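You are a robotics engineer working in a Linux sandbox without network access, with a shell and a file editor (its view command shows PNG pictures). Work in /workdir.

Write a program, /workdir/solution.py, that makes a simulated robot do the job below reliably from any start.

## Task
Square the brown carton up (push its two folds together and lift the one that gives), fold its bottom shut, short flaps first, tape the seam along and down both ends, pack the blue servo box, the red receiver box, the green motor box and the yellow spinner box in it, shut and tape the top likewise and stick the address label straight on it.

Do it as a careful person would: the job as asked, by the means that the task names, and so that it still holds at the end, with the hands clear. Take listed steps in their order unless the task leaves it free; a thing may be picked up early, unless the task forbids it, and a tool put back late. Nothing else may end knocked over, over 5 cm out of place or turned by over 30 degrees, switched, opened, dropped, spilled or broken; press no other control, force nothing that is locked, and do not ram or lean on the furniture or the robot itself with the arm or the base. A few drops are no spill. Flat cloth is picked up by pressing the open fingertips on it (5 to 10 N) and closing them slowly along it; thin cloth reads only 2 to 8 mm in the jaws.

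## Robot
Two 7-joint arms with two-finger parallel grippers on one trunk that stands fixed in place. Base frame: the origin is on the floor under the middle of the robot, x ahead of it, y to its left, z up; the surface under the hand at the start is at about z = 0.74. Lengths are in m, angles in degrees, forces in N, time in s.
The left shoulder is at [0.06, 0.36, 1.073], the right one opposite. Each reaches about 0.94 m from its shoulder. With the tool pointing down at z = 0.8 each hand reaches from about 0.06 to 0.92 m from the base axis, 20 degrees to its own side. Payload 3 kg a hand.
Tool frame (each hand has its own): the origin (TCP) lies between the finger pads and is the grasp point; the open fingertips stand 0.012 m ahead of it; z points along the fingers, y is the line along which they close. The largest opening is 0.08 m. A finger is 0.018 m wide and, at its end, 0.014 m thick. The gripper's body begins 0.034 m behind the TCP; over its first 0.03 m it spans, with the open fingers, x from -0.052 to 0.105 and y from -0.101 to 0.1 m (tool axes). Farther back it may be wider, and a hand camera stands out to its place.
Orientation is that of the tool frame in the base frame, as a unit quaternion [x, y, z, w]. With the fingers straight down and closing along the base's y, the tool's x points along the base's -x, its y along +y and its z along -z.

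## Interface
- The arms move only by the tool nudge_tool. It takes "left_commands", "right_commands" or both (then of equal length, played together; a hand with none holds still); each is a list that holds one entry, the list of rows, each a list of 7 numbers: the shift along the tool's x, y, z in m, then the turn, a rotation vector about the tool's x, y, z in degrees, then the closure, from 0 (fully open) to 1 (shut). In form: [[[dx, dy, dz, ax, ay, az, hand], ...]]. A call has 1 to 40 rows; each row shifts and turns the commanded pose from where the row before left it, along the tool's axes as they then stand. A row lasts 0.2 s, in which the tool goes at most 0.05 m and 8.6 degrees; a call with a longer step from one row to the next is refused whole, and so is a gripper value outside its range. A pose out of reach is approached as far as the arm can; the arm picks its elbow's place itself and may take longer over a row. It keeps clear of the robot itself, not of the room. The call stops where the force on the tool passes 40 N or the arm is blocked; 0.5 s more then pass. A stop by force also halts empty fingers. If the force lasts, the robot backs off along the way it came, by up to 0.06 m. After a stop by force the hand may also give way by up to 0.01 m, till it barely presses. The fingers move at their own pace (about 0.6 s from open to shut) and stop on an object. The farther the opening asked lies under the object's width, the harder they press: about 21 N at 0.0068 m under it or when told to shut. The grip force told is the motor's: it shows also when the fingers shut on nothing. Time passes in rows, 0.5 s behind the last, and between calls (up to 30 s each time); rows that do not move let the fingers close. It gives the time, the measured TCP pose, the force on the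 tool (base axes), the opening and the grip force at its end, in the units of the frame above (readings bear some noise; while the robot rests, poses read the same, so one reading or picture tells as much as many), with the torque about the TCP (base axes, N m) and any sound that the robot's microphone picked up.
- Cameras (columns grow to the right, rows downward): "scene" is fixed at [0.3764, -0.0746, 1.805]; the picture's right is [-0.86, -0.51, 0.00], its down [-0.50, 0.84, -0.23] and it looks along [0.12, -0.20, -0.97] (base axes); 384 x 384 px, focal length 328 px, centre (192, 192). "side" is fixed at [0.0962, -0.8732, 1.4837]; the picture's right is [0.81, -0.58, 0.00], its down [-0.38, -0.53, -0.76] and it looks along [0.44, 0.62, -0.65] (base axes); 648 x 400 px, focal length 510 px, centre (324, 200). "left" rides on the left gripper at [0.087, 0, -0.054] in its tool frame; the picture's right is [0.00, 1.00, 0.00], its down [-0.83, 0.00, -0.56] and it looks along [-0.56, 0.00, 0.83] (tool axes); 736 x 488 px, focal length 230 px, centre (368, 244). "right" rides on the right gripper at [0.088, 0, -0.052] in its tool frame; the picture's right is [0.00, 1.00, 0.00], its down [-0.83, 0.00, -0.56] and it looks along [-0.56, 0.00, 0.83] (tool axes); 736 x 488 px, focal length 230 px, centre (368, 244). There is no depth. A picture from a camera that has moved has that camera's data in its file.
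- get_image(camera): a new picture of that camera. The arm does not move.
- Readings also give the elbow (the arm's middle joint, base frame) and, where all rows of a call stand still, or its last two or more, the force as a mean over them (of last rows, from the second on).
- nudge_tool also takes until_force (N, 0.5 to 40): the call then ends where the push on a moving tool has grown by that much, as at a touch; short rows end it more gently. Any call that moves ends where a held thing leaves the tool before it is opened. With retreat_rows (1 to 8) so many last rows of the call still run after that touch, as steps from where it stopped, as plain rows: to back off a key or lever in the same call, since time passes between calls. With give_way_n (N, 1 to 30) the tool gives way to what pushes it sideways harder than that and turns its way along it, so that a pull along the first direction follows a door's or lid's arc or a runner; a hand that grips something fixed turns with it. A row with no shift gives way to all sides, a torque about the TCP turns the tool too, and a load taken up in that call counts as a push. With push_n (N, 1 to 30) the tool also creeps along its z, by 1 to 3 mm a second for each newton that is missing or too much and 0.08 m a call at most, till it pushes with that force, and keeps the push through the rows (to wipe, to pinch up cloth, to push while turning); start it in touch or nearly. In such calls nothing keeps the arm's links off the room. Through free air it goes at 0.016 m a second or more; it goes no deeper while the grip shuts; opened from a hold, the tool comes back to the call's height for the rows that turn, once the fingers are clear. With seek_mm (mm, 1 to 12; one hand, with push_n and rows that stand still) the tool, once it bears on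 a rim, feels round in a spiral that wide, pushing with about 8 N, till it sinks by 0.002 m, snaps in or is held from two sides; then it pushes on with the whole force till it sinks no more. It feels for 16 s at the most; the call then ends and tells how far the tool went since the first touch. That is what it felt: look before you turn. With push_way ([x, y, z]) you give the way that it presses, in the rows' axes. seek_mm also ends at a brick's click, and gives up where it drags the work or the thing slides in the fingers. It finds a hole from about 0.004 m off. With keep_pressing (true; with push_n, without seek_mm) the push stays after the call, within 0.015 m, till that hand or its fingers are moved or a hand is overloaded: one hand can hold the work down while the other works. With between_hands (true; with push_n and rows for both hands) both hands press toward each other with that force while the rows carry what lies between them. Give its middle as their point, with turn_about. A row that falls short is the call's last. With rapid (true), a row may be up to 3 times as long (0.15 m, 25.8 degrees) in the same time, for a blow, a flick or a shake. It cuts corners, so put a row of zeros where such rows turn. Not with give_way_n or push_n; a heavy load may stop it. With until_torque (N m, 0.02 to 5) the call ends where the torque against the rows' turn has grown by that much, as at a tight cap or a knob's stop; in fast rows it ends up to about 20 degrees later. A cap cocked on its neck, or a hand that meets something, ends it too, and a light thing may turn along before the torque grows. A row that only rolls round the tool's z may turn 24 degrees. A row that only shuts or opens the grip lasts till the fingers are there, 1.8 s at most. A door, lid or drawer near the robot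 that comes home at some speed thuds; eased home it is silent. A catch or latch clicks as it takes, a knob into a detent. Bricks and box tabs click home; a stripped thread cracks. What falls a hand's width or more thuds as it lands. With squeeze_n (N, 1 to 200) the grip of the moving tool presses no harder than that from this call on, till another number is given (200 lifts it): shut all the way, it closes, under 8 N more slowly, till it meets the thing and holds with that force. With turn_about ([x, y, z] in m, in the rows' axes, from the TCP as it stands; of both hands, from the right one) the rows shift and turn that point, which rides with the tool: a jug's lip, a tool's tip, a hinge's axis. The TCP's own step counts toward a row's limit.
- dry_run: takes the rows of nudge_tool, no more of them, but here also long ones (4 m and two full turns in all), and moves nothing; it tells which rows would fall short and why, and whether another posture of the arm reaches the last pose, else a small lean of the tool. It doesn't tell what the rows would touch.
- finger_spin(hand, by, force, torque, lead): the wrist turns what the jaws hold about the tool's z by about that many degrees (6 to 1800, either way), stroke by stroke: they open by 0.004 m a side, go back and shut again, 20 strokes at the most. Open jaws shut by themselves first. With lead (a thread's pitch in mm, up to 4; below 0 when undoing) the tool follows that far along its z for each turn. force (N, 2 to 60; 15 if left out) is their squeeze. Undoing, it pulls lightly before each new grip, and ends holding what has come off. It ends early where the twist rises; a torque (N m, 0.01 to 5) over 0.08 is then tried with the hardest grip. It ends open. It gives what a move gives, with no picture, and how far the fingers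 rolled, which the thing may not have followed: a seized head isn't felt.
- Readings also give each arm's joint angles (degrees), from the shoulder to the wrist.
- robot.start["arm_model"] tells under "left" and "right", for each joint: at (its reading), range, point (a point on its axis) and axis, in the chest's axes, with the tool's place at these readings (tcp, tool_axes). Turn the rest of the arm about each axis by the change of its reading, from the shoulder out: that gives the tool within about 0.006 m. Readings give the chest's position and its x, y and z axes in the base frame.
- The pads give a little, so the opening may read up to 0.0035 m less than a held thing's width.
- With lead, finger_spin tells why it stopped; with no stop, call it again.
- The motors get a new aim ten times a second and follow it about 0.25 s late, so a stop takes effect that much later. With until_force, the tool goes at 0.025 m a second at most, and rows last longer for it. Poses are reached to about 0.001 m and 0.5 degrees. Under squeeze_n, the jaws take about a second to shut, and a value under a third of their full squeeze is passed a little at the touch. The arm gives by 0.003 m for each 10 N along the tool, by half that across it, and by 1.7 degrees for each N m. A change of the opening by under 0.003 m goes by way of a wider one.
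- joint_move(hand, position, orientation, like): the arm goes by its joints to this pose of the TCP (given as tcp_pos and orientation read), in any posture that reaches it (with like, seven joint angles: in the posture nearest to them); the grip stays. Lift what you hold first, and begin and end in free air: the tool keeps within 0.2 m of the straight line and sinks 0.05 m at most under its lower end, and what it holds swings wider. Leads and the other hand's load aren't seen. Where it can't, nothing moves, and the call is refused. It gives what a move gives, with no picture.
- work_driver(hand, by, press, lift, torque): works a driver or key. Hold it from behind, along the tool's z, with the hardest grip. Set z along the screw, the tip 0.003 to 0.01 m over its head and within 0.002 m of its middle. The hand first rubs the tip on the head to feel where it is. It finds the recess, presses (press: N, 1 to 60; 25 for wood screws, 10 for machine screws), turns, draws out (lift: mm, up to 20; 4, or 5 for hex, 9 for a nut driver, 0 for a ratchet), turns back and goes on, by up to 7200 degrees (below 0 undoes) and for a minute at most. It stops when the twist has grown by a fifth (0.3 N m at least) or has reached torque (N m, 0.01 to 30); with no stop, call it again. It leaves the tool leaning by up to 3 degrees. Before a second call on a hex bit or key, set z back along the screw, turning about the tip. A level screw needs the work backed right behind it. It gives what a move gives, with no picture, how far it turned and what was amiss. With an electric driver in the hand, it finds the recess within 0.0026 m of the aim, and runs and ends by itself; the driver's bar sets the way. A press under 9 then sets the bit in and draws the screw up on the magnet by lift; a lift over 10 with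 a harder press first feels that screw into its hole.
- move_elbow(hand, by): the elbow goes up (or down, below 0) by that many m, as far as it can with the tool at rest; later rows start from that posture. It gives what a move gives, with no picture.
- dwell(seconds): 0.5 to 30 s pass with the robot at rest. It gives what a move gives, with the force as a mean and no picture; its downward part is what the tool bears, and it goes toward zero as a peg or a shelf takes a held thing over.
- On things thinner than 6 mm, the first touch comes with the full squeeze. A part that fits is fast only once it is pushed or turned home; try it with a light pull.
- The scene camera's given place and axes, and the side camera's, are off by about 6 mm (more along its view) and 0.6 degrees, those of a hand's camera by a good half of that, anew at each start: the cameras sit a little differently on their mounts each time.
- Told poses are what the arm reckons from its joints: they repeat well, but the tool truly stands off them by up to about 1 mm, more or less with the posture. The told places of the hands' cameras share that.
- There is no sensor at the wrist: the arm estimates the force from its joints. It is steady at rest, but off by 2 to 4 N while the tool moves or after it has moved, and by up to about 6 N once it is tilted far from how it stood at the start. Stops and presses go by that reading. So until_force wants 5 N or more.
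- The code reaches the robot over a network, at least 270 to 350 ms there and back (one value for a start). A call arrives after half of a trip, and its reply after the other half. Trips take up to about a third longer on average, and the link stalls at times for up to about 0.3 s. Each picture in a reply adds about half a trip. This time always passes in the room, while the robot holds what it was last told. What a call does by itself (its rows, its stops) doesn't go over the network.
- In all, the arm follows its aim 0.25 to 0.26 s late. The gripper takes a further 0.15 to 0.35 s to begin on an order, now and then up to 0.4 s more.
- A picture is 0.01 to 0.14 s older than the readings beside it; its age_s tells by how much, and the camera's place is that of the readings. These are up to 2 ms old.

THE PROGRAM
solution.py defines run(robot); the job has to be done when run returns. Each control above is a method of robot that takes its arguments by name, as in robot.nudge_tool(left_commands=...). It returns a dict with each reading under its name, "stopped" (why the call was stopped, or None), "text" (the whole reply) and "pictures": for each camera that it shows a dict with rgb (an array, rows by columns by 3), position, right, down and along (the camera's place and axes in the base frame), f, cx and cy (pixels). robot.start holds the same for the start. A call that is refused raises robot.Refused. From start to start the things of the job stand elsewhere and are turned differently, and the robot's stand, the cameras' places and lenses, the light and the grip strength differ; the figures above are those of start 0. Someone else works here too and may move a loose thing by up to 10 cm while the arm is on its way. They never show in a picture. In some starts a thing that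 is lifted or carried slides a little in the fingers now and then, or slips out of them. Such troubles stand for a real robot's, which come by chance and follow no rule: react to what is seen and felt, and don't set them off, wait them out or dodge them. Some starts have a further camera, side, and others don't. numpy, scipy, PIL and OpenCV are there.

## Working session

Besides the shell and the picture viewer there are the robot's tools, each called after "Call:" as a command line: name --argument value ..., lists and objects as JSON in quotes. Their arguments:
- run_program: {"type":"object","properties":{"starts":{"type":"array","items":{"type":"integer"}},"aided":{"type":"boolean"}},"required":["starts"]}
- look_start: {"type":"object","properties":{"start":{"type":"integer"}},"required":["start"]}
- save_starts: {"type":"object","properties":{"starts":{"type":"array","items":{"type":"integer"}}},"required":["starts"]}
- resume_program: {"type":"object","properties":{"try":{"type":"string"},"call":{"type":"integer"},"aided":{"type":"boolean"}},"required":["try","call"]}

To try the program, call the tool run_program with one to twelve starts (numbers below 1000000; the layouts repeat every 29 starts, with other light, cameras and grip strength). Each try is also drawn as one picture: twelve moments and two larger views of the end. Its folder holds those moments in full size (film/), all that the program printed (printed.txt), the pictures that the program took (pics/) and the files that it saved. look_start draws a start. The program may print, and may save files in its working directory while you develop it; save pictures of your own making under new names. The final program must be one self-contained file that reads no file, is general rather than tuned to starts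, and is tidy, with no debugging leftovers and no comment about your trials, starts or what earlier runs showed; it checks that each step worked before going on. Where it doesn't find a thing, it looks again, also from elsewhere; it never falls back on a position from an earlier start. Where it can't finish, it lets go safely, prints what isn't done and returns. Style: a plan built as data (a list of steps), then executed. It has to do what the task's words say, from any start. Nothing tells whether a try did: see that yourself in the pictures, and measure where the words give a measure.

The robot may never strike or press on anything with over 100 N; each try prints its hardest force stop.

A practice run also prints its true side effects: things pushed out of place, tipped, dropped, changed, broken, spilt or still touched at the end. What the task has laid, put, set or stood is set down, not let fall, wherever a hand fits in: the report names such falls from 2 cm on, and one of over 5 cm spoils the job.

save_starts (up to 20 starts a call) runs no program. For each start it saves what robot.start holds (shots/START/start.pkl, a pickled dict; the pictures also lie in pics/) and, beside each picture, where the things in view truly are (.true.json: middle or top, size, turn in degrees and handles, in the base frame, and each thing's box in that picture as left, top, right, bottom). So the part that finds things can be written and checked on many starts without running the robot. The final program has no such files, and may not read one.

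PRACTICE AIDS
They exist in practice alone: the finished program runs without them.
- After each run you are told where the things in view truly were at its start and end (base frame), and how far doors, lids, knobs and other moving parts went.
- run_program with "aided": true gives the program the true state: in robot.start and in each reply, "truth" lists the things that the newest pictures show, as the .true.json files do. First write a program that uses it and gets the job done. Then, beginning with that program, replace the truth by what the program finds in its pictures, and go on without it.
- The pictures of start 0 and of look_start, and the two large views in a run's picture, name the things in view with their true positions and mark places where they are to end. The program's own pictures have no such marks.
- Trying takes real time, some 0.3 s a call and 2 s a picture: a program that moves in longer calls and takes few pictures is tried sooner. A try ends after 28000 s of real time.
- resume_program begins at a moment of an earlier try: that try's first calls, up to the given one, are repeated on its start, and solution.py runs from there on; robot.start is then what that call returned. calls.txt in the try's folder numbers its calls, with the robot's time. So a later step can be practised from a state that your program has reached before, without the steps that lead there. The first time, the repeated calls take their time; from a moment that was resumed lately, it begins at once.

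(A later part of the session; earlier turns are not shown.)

```bash
cd /workdir; wc -l src/*.py; cat src/p1*.py
```

```text
  341 src/p1_base.py
  330 src/p2_vision.py
  153 src/p3_poses.py
  277 src/p4_bench.py
  128 src/p5_eyes.py
  696 src/p6_job.py
   30 src/p7_run.py
 1955 total
"""Square a flat carton up, tape its bottom, pack it, tape its top and label it.

The hands' cameras find each thing by fitting its outline. Every motion is laid out in the
frame of the thing that it works on; the places of work are chosen for reach and clearance.
PLAN, at the end, lists the steps. Each step looks, acts and checks, and is tried again if
its check fails.
"""
import contextlib
import itertools
import math
from collections import namedtuple

import cv2
import numpy as np
from scipy.optimize import least_squares
from scipy.spatial import cKDTree
from scipy.spatial.transform import Rotation

X, Y, Z = np.eye(3)
HANDS = ("left", "right")
SHOULDER = {"left": np.array([0.06, 0.36, 1.073]), "right": np.array([0.06, -0.36, 1.073])}
TABLE = 0.74

# The carton: half length and width to the walls' middles, and heights over its middle.
LENGTH, WIDTH, HEIGHT, CARD, FLAP = 0.1067, 0.0767, 0.0505, 0.002, 0.075
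SHORT_HINGE = 0.047
ON_FLAPS, ON_BOTTOM = TABLE + HEIGHT + FLAP + 0.0005, TABLE + HEIGHT + 0.0015
FLOOR = TABLE + 0.007
TUBE = HEIGHT + FLAP

BOXES = {
    "blue": (0.045, 0.060, 0.028),
    "red": (0.042, 0.065, 0.024),
    "green": (0.048, 0.055, 0.040),
    "yellow": (0.040, 0.055, 0.036),
}

# The label and its feeder, about the label's middle, x pointing into the feeder.
LABEL, LABEL_Z = (0.114, 0.076), TABLE + 0.075
FEEDER = ((-0.026, -0.059, TABLE), (0.082, 0.059, TABLE + 0.072))

# The tape gun as it lies on its side, about its roller, x pointing away from the handle.
GUN_Z, ROLLER = TABLE + 0.029, 0.012
GUN_GRASP = np.array([-0.187, 0.033, 0.008])
GUN_ROLL, ROLL = np.array([-0.105, 0.06]), 0.0535
GUN_HANDLE = ((-0.2935, 0.0233, GUN_Z - 0.016), (-0.1655, 0.0432, GUN_Z + 0.015))


class Trouble(Exception):
    """A motion or a check failed."""


class OutOfReach(Trouble):
    """An arm fell short of a pose."""


def require(condition, complaint):
    if not condition:
        raise Trouble(complaint)


# ---------------------------------------------------------------- geometry
# A pose is (position, rotation matrix). A site is (x, y, yaw in degrees) on the table.

def vec(*values):
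    return np.array(values, float)


def unit(v):
    return np.asarray(v, float) / np.linalg.norm(v)


def sin(degrees):
    return math.sin(math.radians(degrees))


def cos(degrees):
    return math.cos(math.radians(degrees))


def wrap(degrees, period=360):
    return (degrees + period / 2) % period - period / 2


def spin(rotation_vector):
    return cv2.Rodrigues(np.array(rotation_vector, float))[0]


def turn(axis, degrees):
    return spin(unit(axis) * math.radians(degrees))


def between(first, second):
    """The rotation vector from one orientation to another, in the first one's axes."""
    return Rotation.from_matrix(first.T @ second).as_rotvec()


def frame(z, x):
    z = unit(z)
    x = unit(x - z * np.dot(x, z))
    return np.column_stack([x, np.cross(z, x), z])


DOWN = frame(-Z, -X)


def lean(toward, degrees, camera_side):
    """Fingers down, but pointing so many degrees toward a level direction."""
    return turn(np.cross(toward, Z), degrees) @ frame(-Z, camera_side)


def at(site, points):
    """Points of a site's frame in the base frame."""
    return np.asarray(points) @ turn(Z, site[2]).T + vec(site[0], site[1], 0)


def placed(site, poses):
    return [(at(site, p), turn(Z, site[2]) @ R) for p, R in poses]


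def beside(site, x, y, yaw=0.0):
    return vec(*at(site, (x, y, 0))[:2], site[2] + yaw)


def gap(site, other):
    return np.linalg.norm(np.subtract(site, other) * (1, 1, 0.002))


def moved(pose, shift):
    return pose[0] + shift, pose[1]


def backed(pose, distance):
    return moved(pose, -distance * pose[1][:, 2])


def allow_for(slide, pose):
    """The pose that brings a held thing to the same place after it has slid in the fingers."""
    x, z, degrees = slide
    R = pose[1] @ turn(Y, -degrees)
    return pose[0] - R @ vec(x, 0, z), R


def ramp(start, end, pace):
    """Even steps from start to end, both included."""
    return np.linspace(start, end, max(1, math.ceil(abs(end - start) / pace)) + 1)


def swing_twist(hand, pose):
    """An orientation as a tilt and a turn about the vertical, on the side that the wrist can take."""
    p, R = pose
    axis = np.cross(-Z, R[:, 2])
    swing = axis * math.atan2(np.linalg.norm(axis), -R[2, 2]) / max(np.linalg.norm(axis), 1e-9)
    level = spin(-swing) @ R @ DOWN.T
    middle = wrist_middle(hand, pose)
    return swing, middle + wrap(math.degrees(math.atan2(level[1, 0], level[0, 0])) - middle)


def wrist_turn(hand, pose):
    return abs(swing_twist(hand, pose)[1] - wrist_middle(hand, pose))


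def wrist_middle(hand, pose):
    x, y, _ = pose[0] - 0.21 * pose[1][:, 2] - SHOULDER[hand]
    return math.degrees(math.atan2(y, x)) + 45


def blend(hand, first, last, count=10):
    (swing0, twist0), (swing1, twist1) = swing_twist(hand, first), swing_twist(hand, last)
    return [(first[0] + (last[0] - first[0]) * k,
             spin(swing0 + (swing1 - swing0) * k) @ turn(Z, twist0 + (twist1 - twist0) * k) @ DOWN)
            for k in np.linspace(0, 1, count + 1)]


def strain(hand, p, R):
    """By how much poses lie beyond the arm's easy reach, or too near its shoulder."""
    along = R[..., 2]
    wrist = p - 0.2104 * along - SHOULDER[hand]
    distance = np.linalg.norm(wrist, axis=-1)
    ahead = np.sum(wrist * along, axis=-1)
    stretch = np.hypot(ahead, np.sqrt(np.maximum(distance ** 2 - ahead ** 2, 0)) - 0.088)
    return np.maximum(stretch - 0.69, 0.28 - distance)


def within_reach(hand, pose, slack=0.0):
    """The pose, drawn toward the shoulder as far as the arm needs."""
    back = unit((SHOULDER[hand] - pose[0] + 0.21 * pose[1][:, 2]) * (1, 1, 0))
    while slack < strain(hand, *pose) > strain(hand, *moved(pose, back * 0.005)):
        pose = moved(pose, back * 0.005)
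    return pose


# ---------------------------------------------------------------- clearance

def block(low, high):
    return np.array(list(itertools.product(*zip(low, high))), float)


def lattice(low, high, pitch=0.022):
    return np.array(list(itertools.product(*(ramp(a, b, pitch) for a, b in zip(low, high)))))


def ring(radius, z, count=12):
    return np.array([(radius * cos(a), radius * sin(a), z) for a in np.arange(count) * 360 / count])


HAND_BODY = np.vstack([
    lattice((-0.017, -0.104, -0.1), (0.017, 0.104, -0.035), 0.035),
    lattice((-0.032, -0.06, -0.1), (0.032, 0.06, -0.035), 0.04),
    lattice((-0.055, -0.016, -0.083), (-0.032, 0.016, -0.047), 0.04),
    [(x, y, z) for x, z in ((0.098, -0.048), (0.113, -0.071), (0.09, -0.086), (0.07, -0.06)) for y in (-0.014, 0.014)],
    ring(0.045, -0.11), ring(0.07, -0.15), ring(0.055, -0.2), ring(0.055, -0.26),
])


def hand_points(pose, opening=0.0):
    fingers = [(x, side * (opening / 2 + out), z) for x in (-0.009, 0.009) for side in (-1, 1)
               for out, z in ((0, 0.012), (0.015, 0.012), (0.02, -0.012), (0.026, -0.034))]
    return np.vstack([HAND_BODY, fingers]) @ pose[1].T + pose[0]


class Solid:
    """A block that things keep clear of."""

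    def __init__(self, corners):
        edges = corners[[4, 2, 1]] - corners[0]
        self.middle, self.half = corners.mean(axis=0), np.linalg.norm(edges, axis=1) / 2
        self.axes = edges.T / (2 * self.half)

    def distance(self, points):
        over = np.abs((points - self.middle) @ self.axes) - self.half
        return np.linalg.norm(np.maximum(over, 0), axis=-1) + np.minimum(over.max(axis=-1), 0)


def clearance(points, solids):
    """The least distance of a cloud of points, or of each in a stack of clouds, from the solids."""
    return np.min([solid.distance(points).min(axis=-1) for solid in solids], axis=0)


# ---------------------------------------------------------------- the arms

class Arms:
    """Moves the hands through poses given in the base frame."""

    def __init__(self, robot):
        self.robot, self.reading = robot, robot.start
        self.opening = {hand: robot.start[hand + "_width"] for hand in HANDS}
        self.aim = {hand: self.pose(hand) for hand in HANDS}

    def pose(self, hand):
        return vec(*self.reading[hand + "_tcp_pos"]), Rotation.from_quat(self.reading[hand + "_orientation"]).as_matrix()

    def force(self, hand):
        return vec(*self.reading[hand + "_contact_force"])

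    def width(self, hand):
        return self.reading[hand + "_width"]

    def wait(self, seconds):
        self.reading = self.robot.dwell(seconds=seconds)

    def move(self, left=None, right=None, pace=0.04, degrees=8.0, **options):
        """Go through the poses, both hands in step. Tells whether a touch ended the move."""
        ways = {hand: [self.aim[hand], *way] for hand, way in zip(HANDS, (left, right)) if way}
        rows = {hand: [] for hand in ways}
        for legs in zip(*(zip(way, way[1:]) for way in ways.values())):
            turns = [between(a[1], b[1]) for a, b in legs]
            count = math.ceil(max(1, *(np.linalg.norm(b[0] - a[0]) / pace - 1e-6 for a, b in legs),
                                  *(math.degrees(np.linalg.norm(t)) / degrees - 1e-6 for t in turns)))
            for hand, (a, b), t in zip(ways, legs, turns):
                rows[hand] += [(a[0] + (b[0] - a[0]) * k, a[1] @ spin(t * k)) for k in np.arange(1, count + 1) / count]
        total = len(next(iter(rows.values())))
        size = math.ceil(total / math.ceil(total / 40))
        return any(self.play({hand: rows[hand][i:i + size] for hand in rows}, options) for i in range(0, total, size))

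    def play(self, rows, options):
        commands = {}
        for hand, poses in rows.items():
            closure = float(np.clip(1 - self.opening[hand] / 0.08, 0, 1))
            commands[hand + "_commands"] = [[
                [*map(float, a[1].T @ (b[0] - a[0])), *map(float, np.degrees(between(a[1], b[1]))), closure]
                for a, b in zip([self.aim[hand], *poses], poses)]]
        self.reading = self.robot.nudge_tool(**commands, **options)
        stop = self.reading["stopped"] or next((s for s in self.reading["text"].split("\n") if "out of reach" in s), None)
        if stop is None:
            self.aim.update({hand: poses[-1] for hand, poses in rows.items()})
            return False
        self.aim.update({hand: self.pose(hand) for hand in (HANDS if self.reading["stopped"] else rows)})
        if not self.reading["stopped"]:
            raise OutOfReach(stop)
        require("until_force" in options, stop)
        return True

    def pair(self, site, pairs, **options):
        """Move both hands through (left, right) poses of a site's frame."""
        return self.move(*(placed(site, way) for way in zip(*pairs)), **options)

    def go(self, hand, *poses, **options):
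        return self.move(**{hand: poses}, **options)

    def shift(self, hand, *shifts, **options):
        return self.go(hand, *(moved(self.aim[hand], s) for s in shifts), **options)

    def grip(self, hand, opening):
        self.opening[hand] = opening
        self.go(hand, self.aim[hand])
        return self.width(hand)

    def travel(self, ceiling, left=None, right=None, tries=3, **options):
        """Rise till the whole hand is over the ceiling, cross over, and sink to the pose."""
        ways = {}
        for hand, goal in zip(HANDS, (left, right)):
            if goal is not None:
                way = [moved(pose, Z * max(0.0, ceiling - hand_points(pose)[:, 2].min())) for pose in blend(hand, self.aim[hand], goal)]
                slacks = [0.012] + [0.0] * (len(way) - 2) + [0.012]
                ways[hand] = [within_reach(hand, pose, slack) for pose, slack in zip(way, slacks)] + [goal]
        try:
            self.move(**ways, **{"pace": 0.048, "degrees": 8.4, **options})
        except OutOfReach:
            if tries == 1:
                raise
            self.travel(ceiling, left, right, tries - 1, **options)

    def take_posture(self, hand, pose, joints):
        """In free air: go to the pose in the posture nearest to these joint angles."""
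        self.reading = self.robot.joint_move(hand=hand, position=pose[0].tolist(), like=list(joints),
                                             orientation=Rotation.from_matrix(pose[1]).as_quat().tolist())
        self.aim[hand] = self.pose(hand) if self.reading["stopped"] else pose
        require(not self.reading["stopped"], self.reading["stopped"])

    def sweep(self, hand, goal, **options):
        """Go straight to the pose, but for a bow where the arm is too short."""
        (p, R), shares = self.aim[hand], np.arange(1, 10) / 10
        way = [within_reach(hand, (p + (goal[0] - p) * k, R @ spin(between(R, goal[1]) * k))) for k in shares]
        self.go(hand, *way, goal, **options)

    def settle(self):
        """With empty hands at rest: draw the sum of all the rows toward the measured poses."""
        for hand in HANDS:
            (p, R), (measured, axes) = self.aim[hand], self.pose(hand)
            self.aim[hand] = (p + measured) / 2, R @ spin(between(R, axes) / 2)
```

```bash
cd /workdir; cat src/p3*.py src/p4*.py
```

```text
# ---------------------------------------------------------------- the hands' poses at their work

def fingertip(point, push, R):
    """The pose at which the shut fingertips just touch, at the point, a face that they push."""
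    across = np.abs(R.T @ push)
    return point - 0.012 * R[:, 2] - push * (0.008 * across[0] + 0.014 * across[1]), R


def on_flat(up):
    """Flat carton: the open right fingertips on its middle."""
    return vec(0, -0.075, TABLE + 0.02 + up), DOWN


def backstop(inward, tilt, up=0.0):
    """Lying carton: the left fingertips on the table, against the left fold."""
    R = lean(-Y, tilt, Y)
    return vec(0, 0.105 - inward, TABLE + 0.001 + 0.016 * sin(tilt) + up) + R @ vec(0.008, 0, -0.012), R


def lifter(angle, inward, up=0.0):
    """Lying carton: the right fingertips against the right fold, which rises about its wall's hinge."""
    R = lean(-Y, 12, -Y)
    fold = vec(0, -0.107 + inward - 0.15 * cos(angle), TABLE + 0.001 + 0.15 * sin(angle) + up)
    return fold + R @ vec(0.008, 0, -0.012), R


def bender(angle, out, tilt=30, over=0.008):
    """Lying carton: the right fingers lying on its upper right corner."""
    R = lean(-Y, tilt, -Y)
    corner = vec(0, -0.107, TABLE + 0.008) + (0.15 + out) * vec(0, -cos(angle), sin(angle))
    return corner + R @ vec(0.008, 0, over - 0.012), R


def clamp(z, half, dip, roll, x=0.0):
    """Both hands' fingertips toward each other along y. Roll 0: the cameras toward the robot; 90: up."""
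    return [fingertip(vec(x, 0, z) - push * half, push, turn(np.cross(Z, push), dip) @ frame(push, turn(Y, roll) @ -X))
            for push in (-Y, Y)]


def on_flap(middle, inward, angle, radius, R, folding=True, gap=0.0):
    """Upright carton: shut fingers against an upper flap, which stands at 0 and is shut at 90 degrees."""
    half, rise = (LENGTH, SHORT_HINGE) if inward[0] else (WIDTH, HEIGHT)
    along = Z * cos(angle) + inward * sin(angle)
    face = (Z * sin(angle) - inward * cos(angle)) * (1 if folding else -1)
    hinge = Z * (middle + rise) - inward * half + face * (CARD + gap)
    p, _ = fingertip(hinge + along * radius, -face, R)
    edge = R.T @ (hinge + along * FLAP - p)
    if edge[2] < 0.012:
        flank = unit(R.T @ -face * (1, 1, 0) + 1e-9)
        p = p - R @ flank * max(0.0, 0.008 * abs(flank[0]) + 0.014 * abs(flank[1]) - edge @ flank)
    return p, R


def on_short_flaps(angle, up=0.0):
    """Bottom up, the length across the robot: one finger of each open hand on a short flap."""
    poses = []
    for inward in (-X, X):
        R = lean(inward, 18, Y)
        along, face = Z * cos(angle) + inward * sin(angle), Z * sin(angle) - inward * cos(angle)
        point = Z * (ON_FLAPS + SHORT_HINGE + up) - inward * LENGTH + along * np.interp(angle, (0, 90), (0.06, 0.04))
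        sideways = R[:, 1] * np.sign(R[:, 1] @ inward)
        poses.append((point + face * (CARD + 0.007 * abs(sideways @ face)) - 0.012 * R[:, 2] - 0.047 * sideways, R))
    return poses


def pinching(up):
    """Bottom up, the length across the robot: the right fingers astride the near long flap."""
    return vec(0, WIDTH, ON_FLAPS + TUBE - 0.0175 + up), DOWN


def on_long_flaps(middle, angle, gap=0.0):
    radius, tilt = np.interp(angle, (0, 60), (0.06, 0.045)), np.interp(angle, (-60, -40), (50, 30))
    return [on_flap(middle, inward, angle, radius, lean(inward, tilt, -inward), gap=gap) for inward in (-Y, Y)]


def in_long_flaps(angle, gap=0.0):
    radius, tilt = np.interp(angle, (-125, -60), (0.045, 0.06)), np.interp(angle, (-125, -60), (10, 25))
    return [on_flap(ON_BOTTOM, inward, angle, radius, lean(inward, tilt, -inward), False, gap) for inward in (-Y, Y)]


def on_short_flap(inward, angle, folding=True, gap=0.0):
    """Top up: the right fingers against one short flap."""
    radius = np.interp(angle, (0, 90), (0.058, 0.04))
    return on_flap(ON_BOTTOM, inward, angle, radius, lean(Y, 8, -Y), folding, gap)


def on_rim(up):
    """Top up: the left fingers on the left wall, holding the carton down."""
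    return fingertip(vec(0, WIDTH, ON_BOTTOM + HEIGHT + CARD + up), -Z, lean(-Y, 35, Y))


def over_seam(top, up):
    """The open left fingers, one on each long flap, near the robot's end."""
    return fingertip(vec(-0.058, 0, top + up), -Z, turn(Z, -40) @ turn(Y, -30) @ DOWN)


def beside_seam(top, up, out=0.0):
    return fingertip(vec(0, 0.058 + out, top + up), -Z, lean(-Y, 50, Y))


def with_gun(roller, axes):
    return roller + axes @ GUN_GRASP, axes @ DOWN


ON_GUN = with_gun(Z * GUN_Z, np.eye(3))


def by_gun_end(side, angle, up=0.0):
    """The right hand on the end of the gun's handle, which has risen by the angle about the gun's nose."""
    end = turn(Y, angle) @ vec(-0.285, side * GUN_GRASP[1], 0.033)
    return end + vec(ROLLER, 0, TABLE + up), turn(Z, 90 + 90 * side) @ DOWN


def taping(x, z, pitch):
    """The right hand with the gun's roller at (x, z) over the seam; the handle rises at the pitch."""
    forward, upward = vec(cos(pitch), 0, -sin(pitch)), vec(sin(pitch), 0, cos(pitch))
    return with_gun(vec(x, 0, z), np.column_stack([forward, upward, -Y]))


def at_ends(top):
    """The left camera on the carton's near end, the right one on its far end."""
    return [facing(x, y, top + 0.11, top - 0.04) for x, y in ((-0.22, 0.03), (0.22, -0.03))]


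def at_held_label():
    return facing(0.16, 0.24, LABEL_END[2] + 0.26, LABEL_END[2])


def standing_on(corners, R, box):
    """The hand's pose at which a held box, with these corners in the tool's frame, stands at a box's place."""
    turned = corners @ R.T
    return vec(*box.site[:2] - turned[:, :2].mean(axis=0), box.base - turned[:, 2].min()), R


def at_label(ahead=0.0, up=0.0):
    """The right hand with the label's free end between its fingers, one over and one under it."""
    R = frame(X - Z, -Y)
    return vec(0.014 - LABEL[0] / 2 + ahead, 0, LABEL_Z + up) - 0.012 * R[:, 2], R


LABEL_END = vec(0.056, 0.035, ON_BOTTOM + HEIGHT + CARD)
HELD_LABEL = block((-LABEL[1] / 2, 0, 0), (LABEL[1] / 2, 0, LABEL[0]))[[0, 1, 4, 5]] @ turn(X, -10).T


def laying(angle, pitch=40):
    """The right hand with the label's far end on the carton, the label rising at the angle."""
    return LABEL_END + 0.1136 * vec(-cos(angle), 0, sin(angle)), frame(vec(cos(pitch), 0, -sin(pitch)), -Y)


def on_label(along, up):
    return fingertip(LABEL_END + vec(-along, 0.015, up), -Z, turn(Z, -100) @ turn(Y, -45) @ DOWN)



# ---------------------------------------------------------------- the things

class Carton:
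    """Where the carton is and how it stands: lying (middle None) with its wall's angle, or upright with its flaps'."""

    def __init__(self, site, middle, angles, skew=0.0):
        self.site, self.middle, self.angles, self.skew = vec(*site), middle, vec(*angles), skew

    def top(self):
        """The height of the shut flaps."""
        return self.middle + HEIGHT + CARD

    def shape(self, *angles):
        return tube_shape(angles[0]) if self.middle is None else upright_shape(self.middle, *angles)

    def pieces(self):
        return [at(self.site, piece) for piece in self.shape(*self.angles, self.skew)]

    def solids(self):
        if self.middle is None:
            corners = np.vstack(self.shape(*self.angles))
            return [Solid(at(self.site, block(corners.min(axis=0), corners.max(axis=0))))]
        return [Solid(piece) for piece in self.pieces()]

    def fitted(self, pictures, values, leeway, **options):
        """The carton fitted to the pictures from these values on, and the share of its outline that agrees."""
        spread = SITE_SPREAD + (leeway,) * len(self.angles) + (2,)
        values, support = fit(pictures, "card", standing(self.shape), values, spread, **options)
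        return Carton(values[:3], self.middle, values[3:-1], values[-1]), support

    def values(self):
        return vec(*self.site, *self.angles, self.skew)

    def refit(self, pictures):
        """The carton as the pictures show it near its site, with any angles."""
        choices = np.arange(2, 120, 8) if self.middle is None else np.arange(-110, 91, 10)
        model, values = standing(self.shape), self.fitted(pictures, self.values(), 5)[0].values()
        for index in range(3, len(values) - 1):
            trials = [np.where(np.arange(len(values)) == index, angle, values) for angle in (values[index], *choices)]
            values = max(trials, key=lambda trial: overlap(pictures, "card", model(trial)) - 2 * abs(trial - values).sum())
        return self.fitted(pictures, values, 10)

    def seek(self, pictures, reach=0.14):
        """The same, if it may have been moved."""
        found, (x, y, yaw) = self.refit(pictures), self.site
        others = [(2,), (30,), (60,), (88,)] if self.middle is None else [found[0].angles]
        for angles in [self.angles] + others:
            if found[1] < 0.55:
                region = x - reach, x + reach, y - reach, y + reach
                site = search(pictures, "card", self.shape(*angles), yaw + np.arange(-84, 85, 6), region)[0]
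                found = max(found, Carton(site, self.middle, angles).refit(pictures), key=lambda entry: entry[1])
        return found


Grasp = namedtuple("Grasp", "shortfall hand quarter tilt askew")


class Box:
    """A box, with its size as it stands and the height that it stands on."""

    def __init__(self, site, size, base=TABLE):
        self.site, self.size, self.base = vec(*site), size, base

    def corners(self):
        return at(self.site, box_shape(self.size, self.base)[0])

    def solids(self):
        return [Solid(self.corners())]

    def pose(self, grasp, askew=0):
        R = turn(Z, self.site[2] + 90 * grasp.quarter + askew) @ DOWN @ turn(Y, grasp.tilt)
        return vec(*self.site[:2], self.base + self.size[2] - 0.001), R

    def width(self, grasp):
        return self.size[1 - grasp.quarter % 2]

    def opening(self, grasp):
        return min(self.width(grasp) + 0.022, 0.08)


class Gun:
    """The tape gun, lying on its proper side (1) or on the other one (-1)."""

    def __init__(self, site, side=1):
        self.site, self.side = vec(*site), side

    def pieces(self):
        return [at(self.site, piece) for piece in gun_shape(self.side)]

    def blocks(self):
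        (x, y), top = GUN_ROLL, GUN_Z + 0.029
        parts = [((x - a, y - b, TABLE), (x + a, y + b, top)) for a, b in ((0.055, 0.03), (0.03, 0.055))]
        parts += [((-0.07, -0.013, TABLE), (0.013, 0.03, top)), GUN_HANDLE]
        return [at(self.site, block(*part) * (1, self.side, 1)) for part in parts]

    def solids(self):
        return [Solid(corners) for corners in self.blocks()]


class Feeder:
    def __init__(self, site):
        self.site = vec(*site)

    def solids(self):
        label = block((-LABEL[0] / 2, -0.046, LABEL_Z - 0.006), (LABEL[0] / 2, 0.046, LABEL_Z + 0.002))
        return [Solid(at(self.site, corners)) for corners in (block(*FEEDER), label)]


# ---------------------------------------------------------------- where to work

ELBOW_ROOM = 0.012
SQUARING_SHIFT = 0.036
PACKING_TILTS, ANY_TILTS = (22, 12, 30), (10, 0, 22, -12, 34, 46)


def filled(pieces):
    """Points all over the pieces."""
    return np.vstack([a + (b - a) * np.linspace(0, 1, 2 + int(np.linalg.norm(b - a) / 0.025))[:, None]
                      for piece in pieces for a, b in itertools.combinations(piece, 2)])


def thinned(points, pitch=0.012):
    return points[np.unique(np.round(points / pitch), axis=0, return_index=True)[1]]


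def lack(needed, had):
    return np.maximum(needed - had, 0)


class Stage:
    """The room that the hands and the carton need at one place of work, in the carton's frame."""

    def __init__(self, wish, footing, pieces, pairs=(), left=(), right=()):
        self.wish, self.footing = vec(*wish), footing
        self.poses = {"left": [*left, *(pair[0] for pair in pairs)], "right": [*right, *(pair[1] for pair in pairs)]}
        points = np.vstack([filled(pieces)] + [hand_points(pose) for hand in HANDS for pose in self.poses[hand]])
        self.points = thinned(points[(points[:, 2] < TABLE + 0.11) | (points[:, 0] > 0.16)])

    def costs(self, bench, sites):
        """How unfit each of these sites, all of one yaw, is for the work."""
        shifts, yaw = (sites * (1, 1, 0))[:, None], (0, 0, sites[0, 2])
        points = at(yaw, self.points) + shifts
        room = clearance(points, bench.fixtures())
        cost = 3 * lack(0.02, room) + 12 * lack(0.006, room) + 4 * lack(bench.front + self.footing, sites[:, 0])
        for hand in HANDS:
            p, R = map(np.array, zip(*placed(yaw, self.poses[hand])))
            cost += 8 * lack(strain(hand, p + shifts, R).max(axis=1), 0)
        for box in bench.boxes.values():
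            cost += 0.012 * (clearance(points, box.solids()) < ELBOW_ROOM)
        return cost + np.linalg.norm((sites - self.wish) * (0.5, 1, 0.002), axis=1)

    def cost(self, bench, site):
        return self.costs(bench, vec(*site)[None])[0]

    def best_site(self, bench, extra=lambda sites: 0):
        grids = [self.wish + plane(ramp(-0.09, 0.09, 0.01), ramp(-0.09, 0.06, 0.01), yaw).reshape(-1, 3) for yaw in (-10, -5, 0, 5, 10)]
        return np.vstack(grids)[np.argmin(np.concatenate([self.costs(bench, sites) + extra(sites) for sites in grids]))]


def tape_poses(top):
    return [taping(LENGTH + 0.022, top - 0.055, 112), taping(LENGTH, top, 110), taping(-LENGTH - 0.01, top, 20),
            taping(-LENGTH - 0.01, top - 0.055, 20), taping(-LENGTH - 0.05, top - 0.055, 55)]


def stages():
    """The places where the carton is opened, where its bottom is shut, where it is packed, and labelled."""
    high, low, squared = ON_FLAPS + HEIGHT + CARD, ON_BOTTOM + HEIGHT + CARD, (0, -SQUARING_SHIFT - 0.005, 0)
    return {
        "lying": Stage((0.53, -0.3, 0), 0.09, tube_shape(2) + [at(squared, piece) for piece in tube_shape(90) + tube_shape(135)],
                       [(backstop(-0.012, 8), lifter(0, -0.012)), (backstop(0, 28), lifter(90, 0))]
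                       + [placed(squared, clamp(TABLE + 0.108, LENGTH + out, 35, 0)) for out in (0, 0.03)]),
        "bottom up": Stage((0.565, -0.31, 0), 0.115, [np.vstack([ring(0.135, z) for z in (TABLE, high)])],
                           [clamp(ON_FLAPS, LENGTH + 0.03, 15, 90), placed((0, 0, 90), on_short_flaps(-25)),
                            on_long_flaps(ON_FLAPS, -25), clamp(ON_FLAPS - 0.015, WIDTH + 0.02, 35, -90),
                            clamp(ON_FLAPS - 0.015, WIDTH, 35, -90)],
                           [over_seam(high, 0), beside_seam(high, 0)], tape_poses(high)),
        "top up": Stage((0.545, -0.315, 0), 0.105, upright_shape(ON_BOTTOM, -60, -25, -125, -125),
                        [clamp(ON_BOTTOM + 0.015, WIDTH + out, 28, 90) for out in (0, 0.03)]
                        + [in_long_flaps(-125), on_long_flaps(ON_BOTTOM, -78)],
                        [on_rim(0), over_seam(low, 0), beside_seam(low, 0)], tape_poses(low) + [on_short_flap(X, -30)]),
        "label": Stage((0.56, -0.31, 0), 0.08, upright_shape(ON_BOTTOM, 90, 90, 90, 90), [],
                       [on_label(0.015, 0), on_label(0.1, 0)], [laying(angle) for angle in (51, 13)]),
    }


class Bench:
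    """What is known of the table and the things on it."""

    def __init__(self, front, mat, leaflet):
        self.front, self.mat, self.leaflet = front, mat, leaflet
        self.feeder = self.gun = None
        self.boxes, self.misses = {}, []

    def area(self):
        return self.front, self.front + 0.52, self.mat - 0.85, self.mat - 0.015

    def fixtures(self, gun=True):
        leaflet = Solid(block((0, -0.8, 0), (0.1, -0.2, 0.3)) @ turn(Y, 30).T + vec(self.leaflet, 0, TABLE))
        kit = Solid(block((0, self.mat - 1.2, TABLE), (1.2, self.mat - 0.88, TABLE + 0.075)))
        return [leaflet, kit] + self.feeder.solids() + (self.gun.solids() if gun else [])

    def solids(self, but=None):
        """Everything on the table except the carton and the named thing."""
        return self.fixtures(but != "gun") + [box.solids()[0] for name, box in self.boxes.items() if name != but]

    def shortfall(self, hand, pose, opening, solids):
        """What a hand lacks in room and reach to come to a pose on a box, and a lesser cost for comfort."""
        cloths = Solid(block((0, self.mat + 0.025, TABLE), (1.2, 0.6, TABLE + 0.085)))
        way = pose, backed(pose, 0.03), backed(pose, 0.075), moved(backed(pose, 0.075), Z * 0.05)
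        points, twist = np.vstack([hand_points(station, opening) for station in way]), wrist_turn(hand, pose)
        room, from_cloths = min(clearance(points, solids), points[:, 2].min() - TABLE), clearance(points, [cloths])
        missed = sum(other == hand and np.linalg.norm(p - pose[0]) < 0.012 and np.linalg.norm(between(R, pose[1])) < 0.4
                     for other, (p, R) in self.misses)
        return (lack(0.005, room) + lack(strain(hand, *pose), 0.012) + 0.001 * lack(twist, 138) + 0.1 * lack(-0.01, from_cloths)
                + 0.02 * missed,
                0.1 * lack(0.015, min(room, from_cloths)) + 3e-6 * twist)

    def best_grasp(self, box, solids, tilts=ANY_TILTS, hands=HANDS):
        """The grasp with most room and easiest reach."""
        ranked = []
        for choice in itertools.product(hands, range(4), tilts, (0, -12, 12)):
            grasp = Grasp(0, *choice)
            shortfall, cost = self.shortfall(grasp.hand, box.pose(grasp, grasp.askew), box.opening(grasp), solids)
            cost += 2e-5 * (abs(grasp.tilt - tilts[0]) + 4 * abs(grasp.askew)) + 0.02 * box.width(grasp) + 5e-4 * (grasp.hand == "left")
            ranked.append((shortfall + cost, grasp._replace(shortfall=shortfall)))
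        return min(ranked)[1]

    def packing_grasp(self, box, solids):
        return self.best_grasp(box, solids, PACKING_TILTS, ["right"])

    def slide(self, start, goal):
        """The sites through which the flat carton is best drawn from one site to another."""
        points, fixtures = thinned(filled(tube_shape(2))), self.fixtures()
        first, last = beside(start, 0, -0.075), beside(goal, 0, -0.075)
        ways = [np.vstack([np.linspace(first, first + (last - first) * shares + vec(*detour, 0), 7),
                           np.linspace(first + (last - first) * shares + vec(*detour, 0), last, 7)[1:]])
                for shares in ((0.5, 0.5, 0.5), (0.7, 0.7, 0.1), (0.1, 0.1, 0.9), (1, 0, 0.5), (0, 1, 0.5))
                for detour in ((0, 0), (-0.025, 0), (0, 0.02), (0, -0.02))]

        def cost(way):
            room = clearance(np.array([at(beside(site, 0, 0.075), points) for site in way]), fixtures)
            return np.sum(lack(0.015, room)) + 0.05 * np.linalg.norm(np.diff(way[:, :2], axis=0), axis=1).sum()

        return [beside(site, 0, 0.075) for site in min(ways, key=cost)]

    def spot_for(self, name, grasp, busy, carton):
        """The box put down anew, out of the busy points, where it can be taken from beside the carton's solids."""
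        box, solids = self.boxes[name], self.solids(name)
        on_gun = hand_points(placed(self.gun.site, [ON_GUN])[0], 0.075)
        busy = np.vstack([busy, on_gun[on_gun[:, 2] < TABLE + 0.075]])
        grid = plane(ramp(self.front + 0.045, 0.84, 0.015), ramp(self.mat - 0.78, self.mat - 0.04, 0.015), TABLE + 0.02).reshape(-1, 3)
        room = np.minimum(clearance(grid[:, None], solids), cKDTree(busy[:, :2]).query(grid[:, :2])[0])
        costs = (6 * lack(0.06, room) + 0.3 * np.linalg.norm(grid[:, :2] - box.site[:2], axis=1)
                 + 6 * lack(strain(grasp.hand, grid, DOWN), 0.03))
        ranked = []
        for index, heading in itertools.product(np.argsort(costs)[:90], (0, 90, 180, -90)):
            there = Box((*grid[index, :2], heading - 90 * grasp.quarter), box.size)
            shortfall = (self.shortfall(grasp.hand, there.pose(grasp), box.opening(grasp), solids)[0]
                         + lack(0.014, clearance(busy, there.solids())) + lack(0.012, clearance(filled([there.corners()]), solids)))
            ranked.append((costs[index] + 30 * shortfall + 1e-4 * abs(wrap(there.site[2] - box.site[2])), there))
        ranked = sorted(ranked, key=lambda entry: entry[0])[:30]
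        return min(ranked, key=lambda entry: entry[0] + 20 * self.packing_grasp(entry[1], solids + carton).shortfall)[1]

    def spot_for_gun(self, carton):
        """Where the gun can be laid down from hanging by its handle's end."""
        solids, points = self.solids("gun") + carton, thinned(filled(Gun((0, 0, 0)).blocks()))

        def cost(site):
            poses = placed(site, [by_gun_end(1, angle, 0.01) for angle in (0, 45, 90)] + [ON_GUN])
            room = clearance(np.vstack([at(site, points)] + [hand_points(pose, 0.056) for pose in poses]), solids)
            return (lack(0.03, room) + 3 * lack(0.008, room) + lack(self.front + 0.06, at(site, (*GUN_ROLL, 0))[0])
                    + sum(lack(strain("right", *pose), -0.01) + 0.002 * lack(wrist_turn("right", pose), 140) for pose in poses))

        return min(itertools.product(ramp(self.front + 0.1, 0.72, 0.025), ramp(self.mat - 0.8, self.mat - 0.5, 0.025),
                                     (-30, -45, -60, 45, 60, 80)), key=cost)
```

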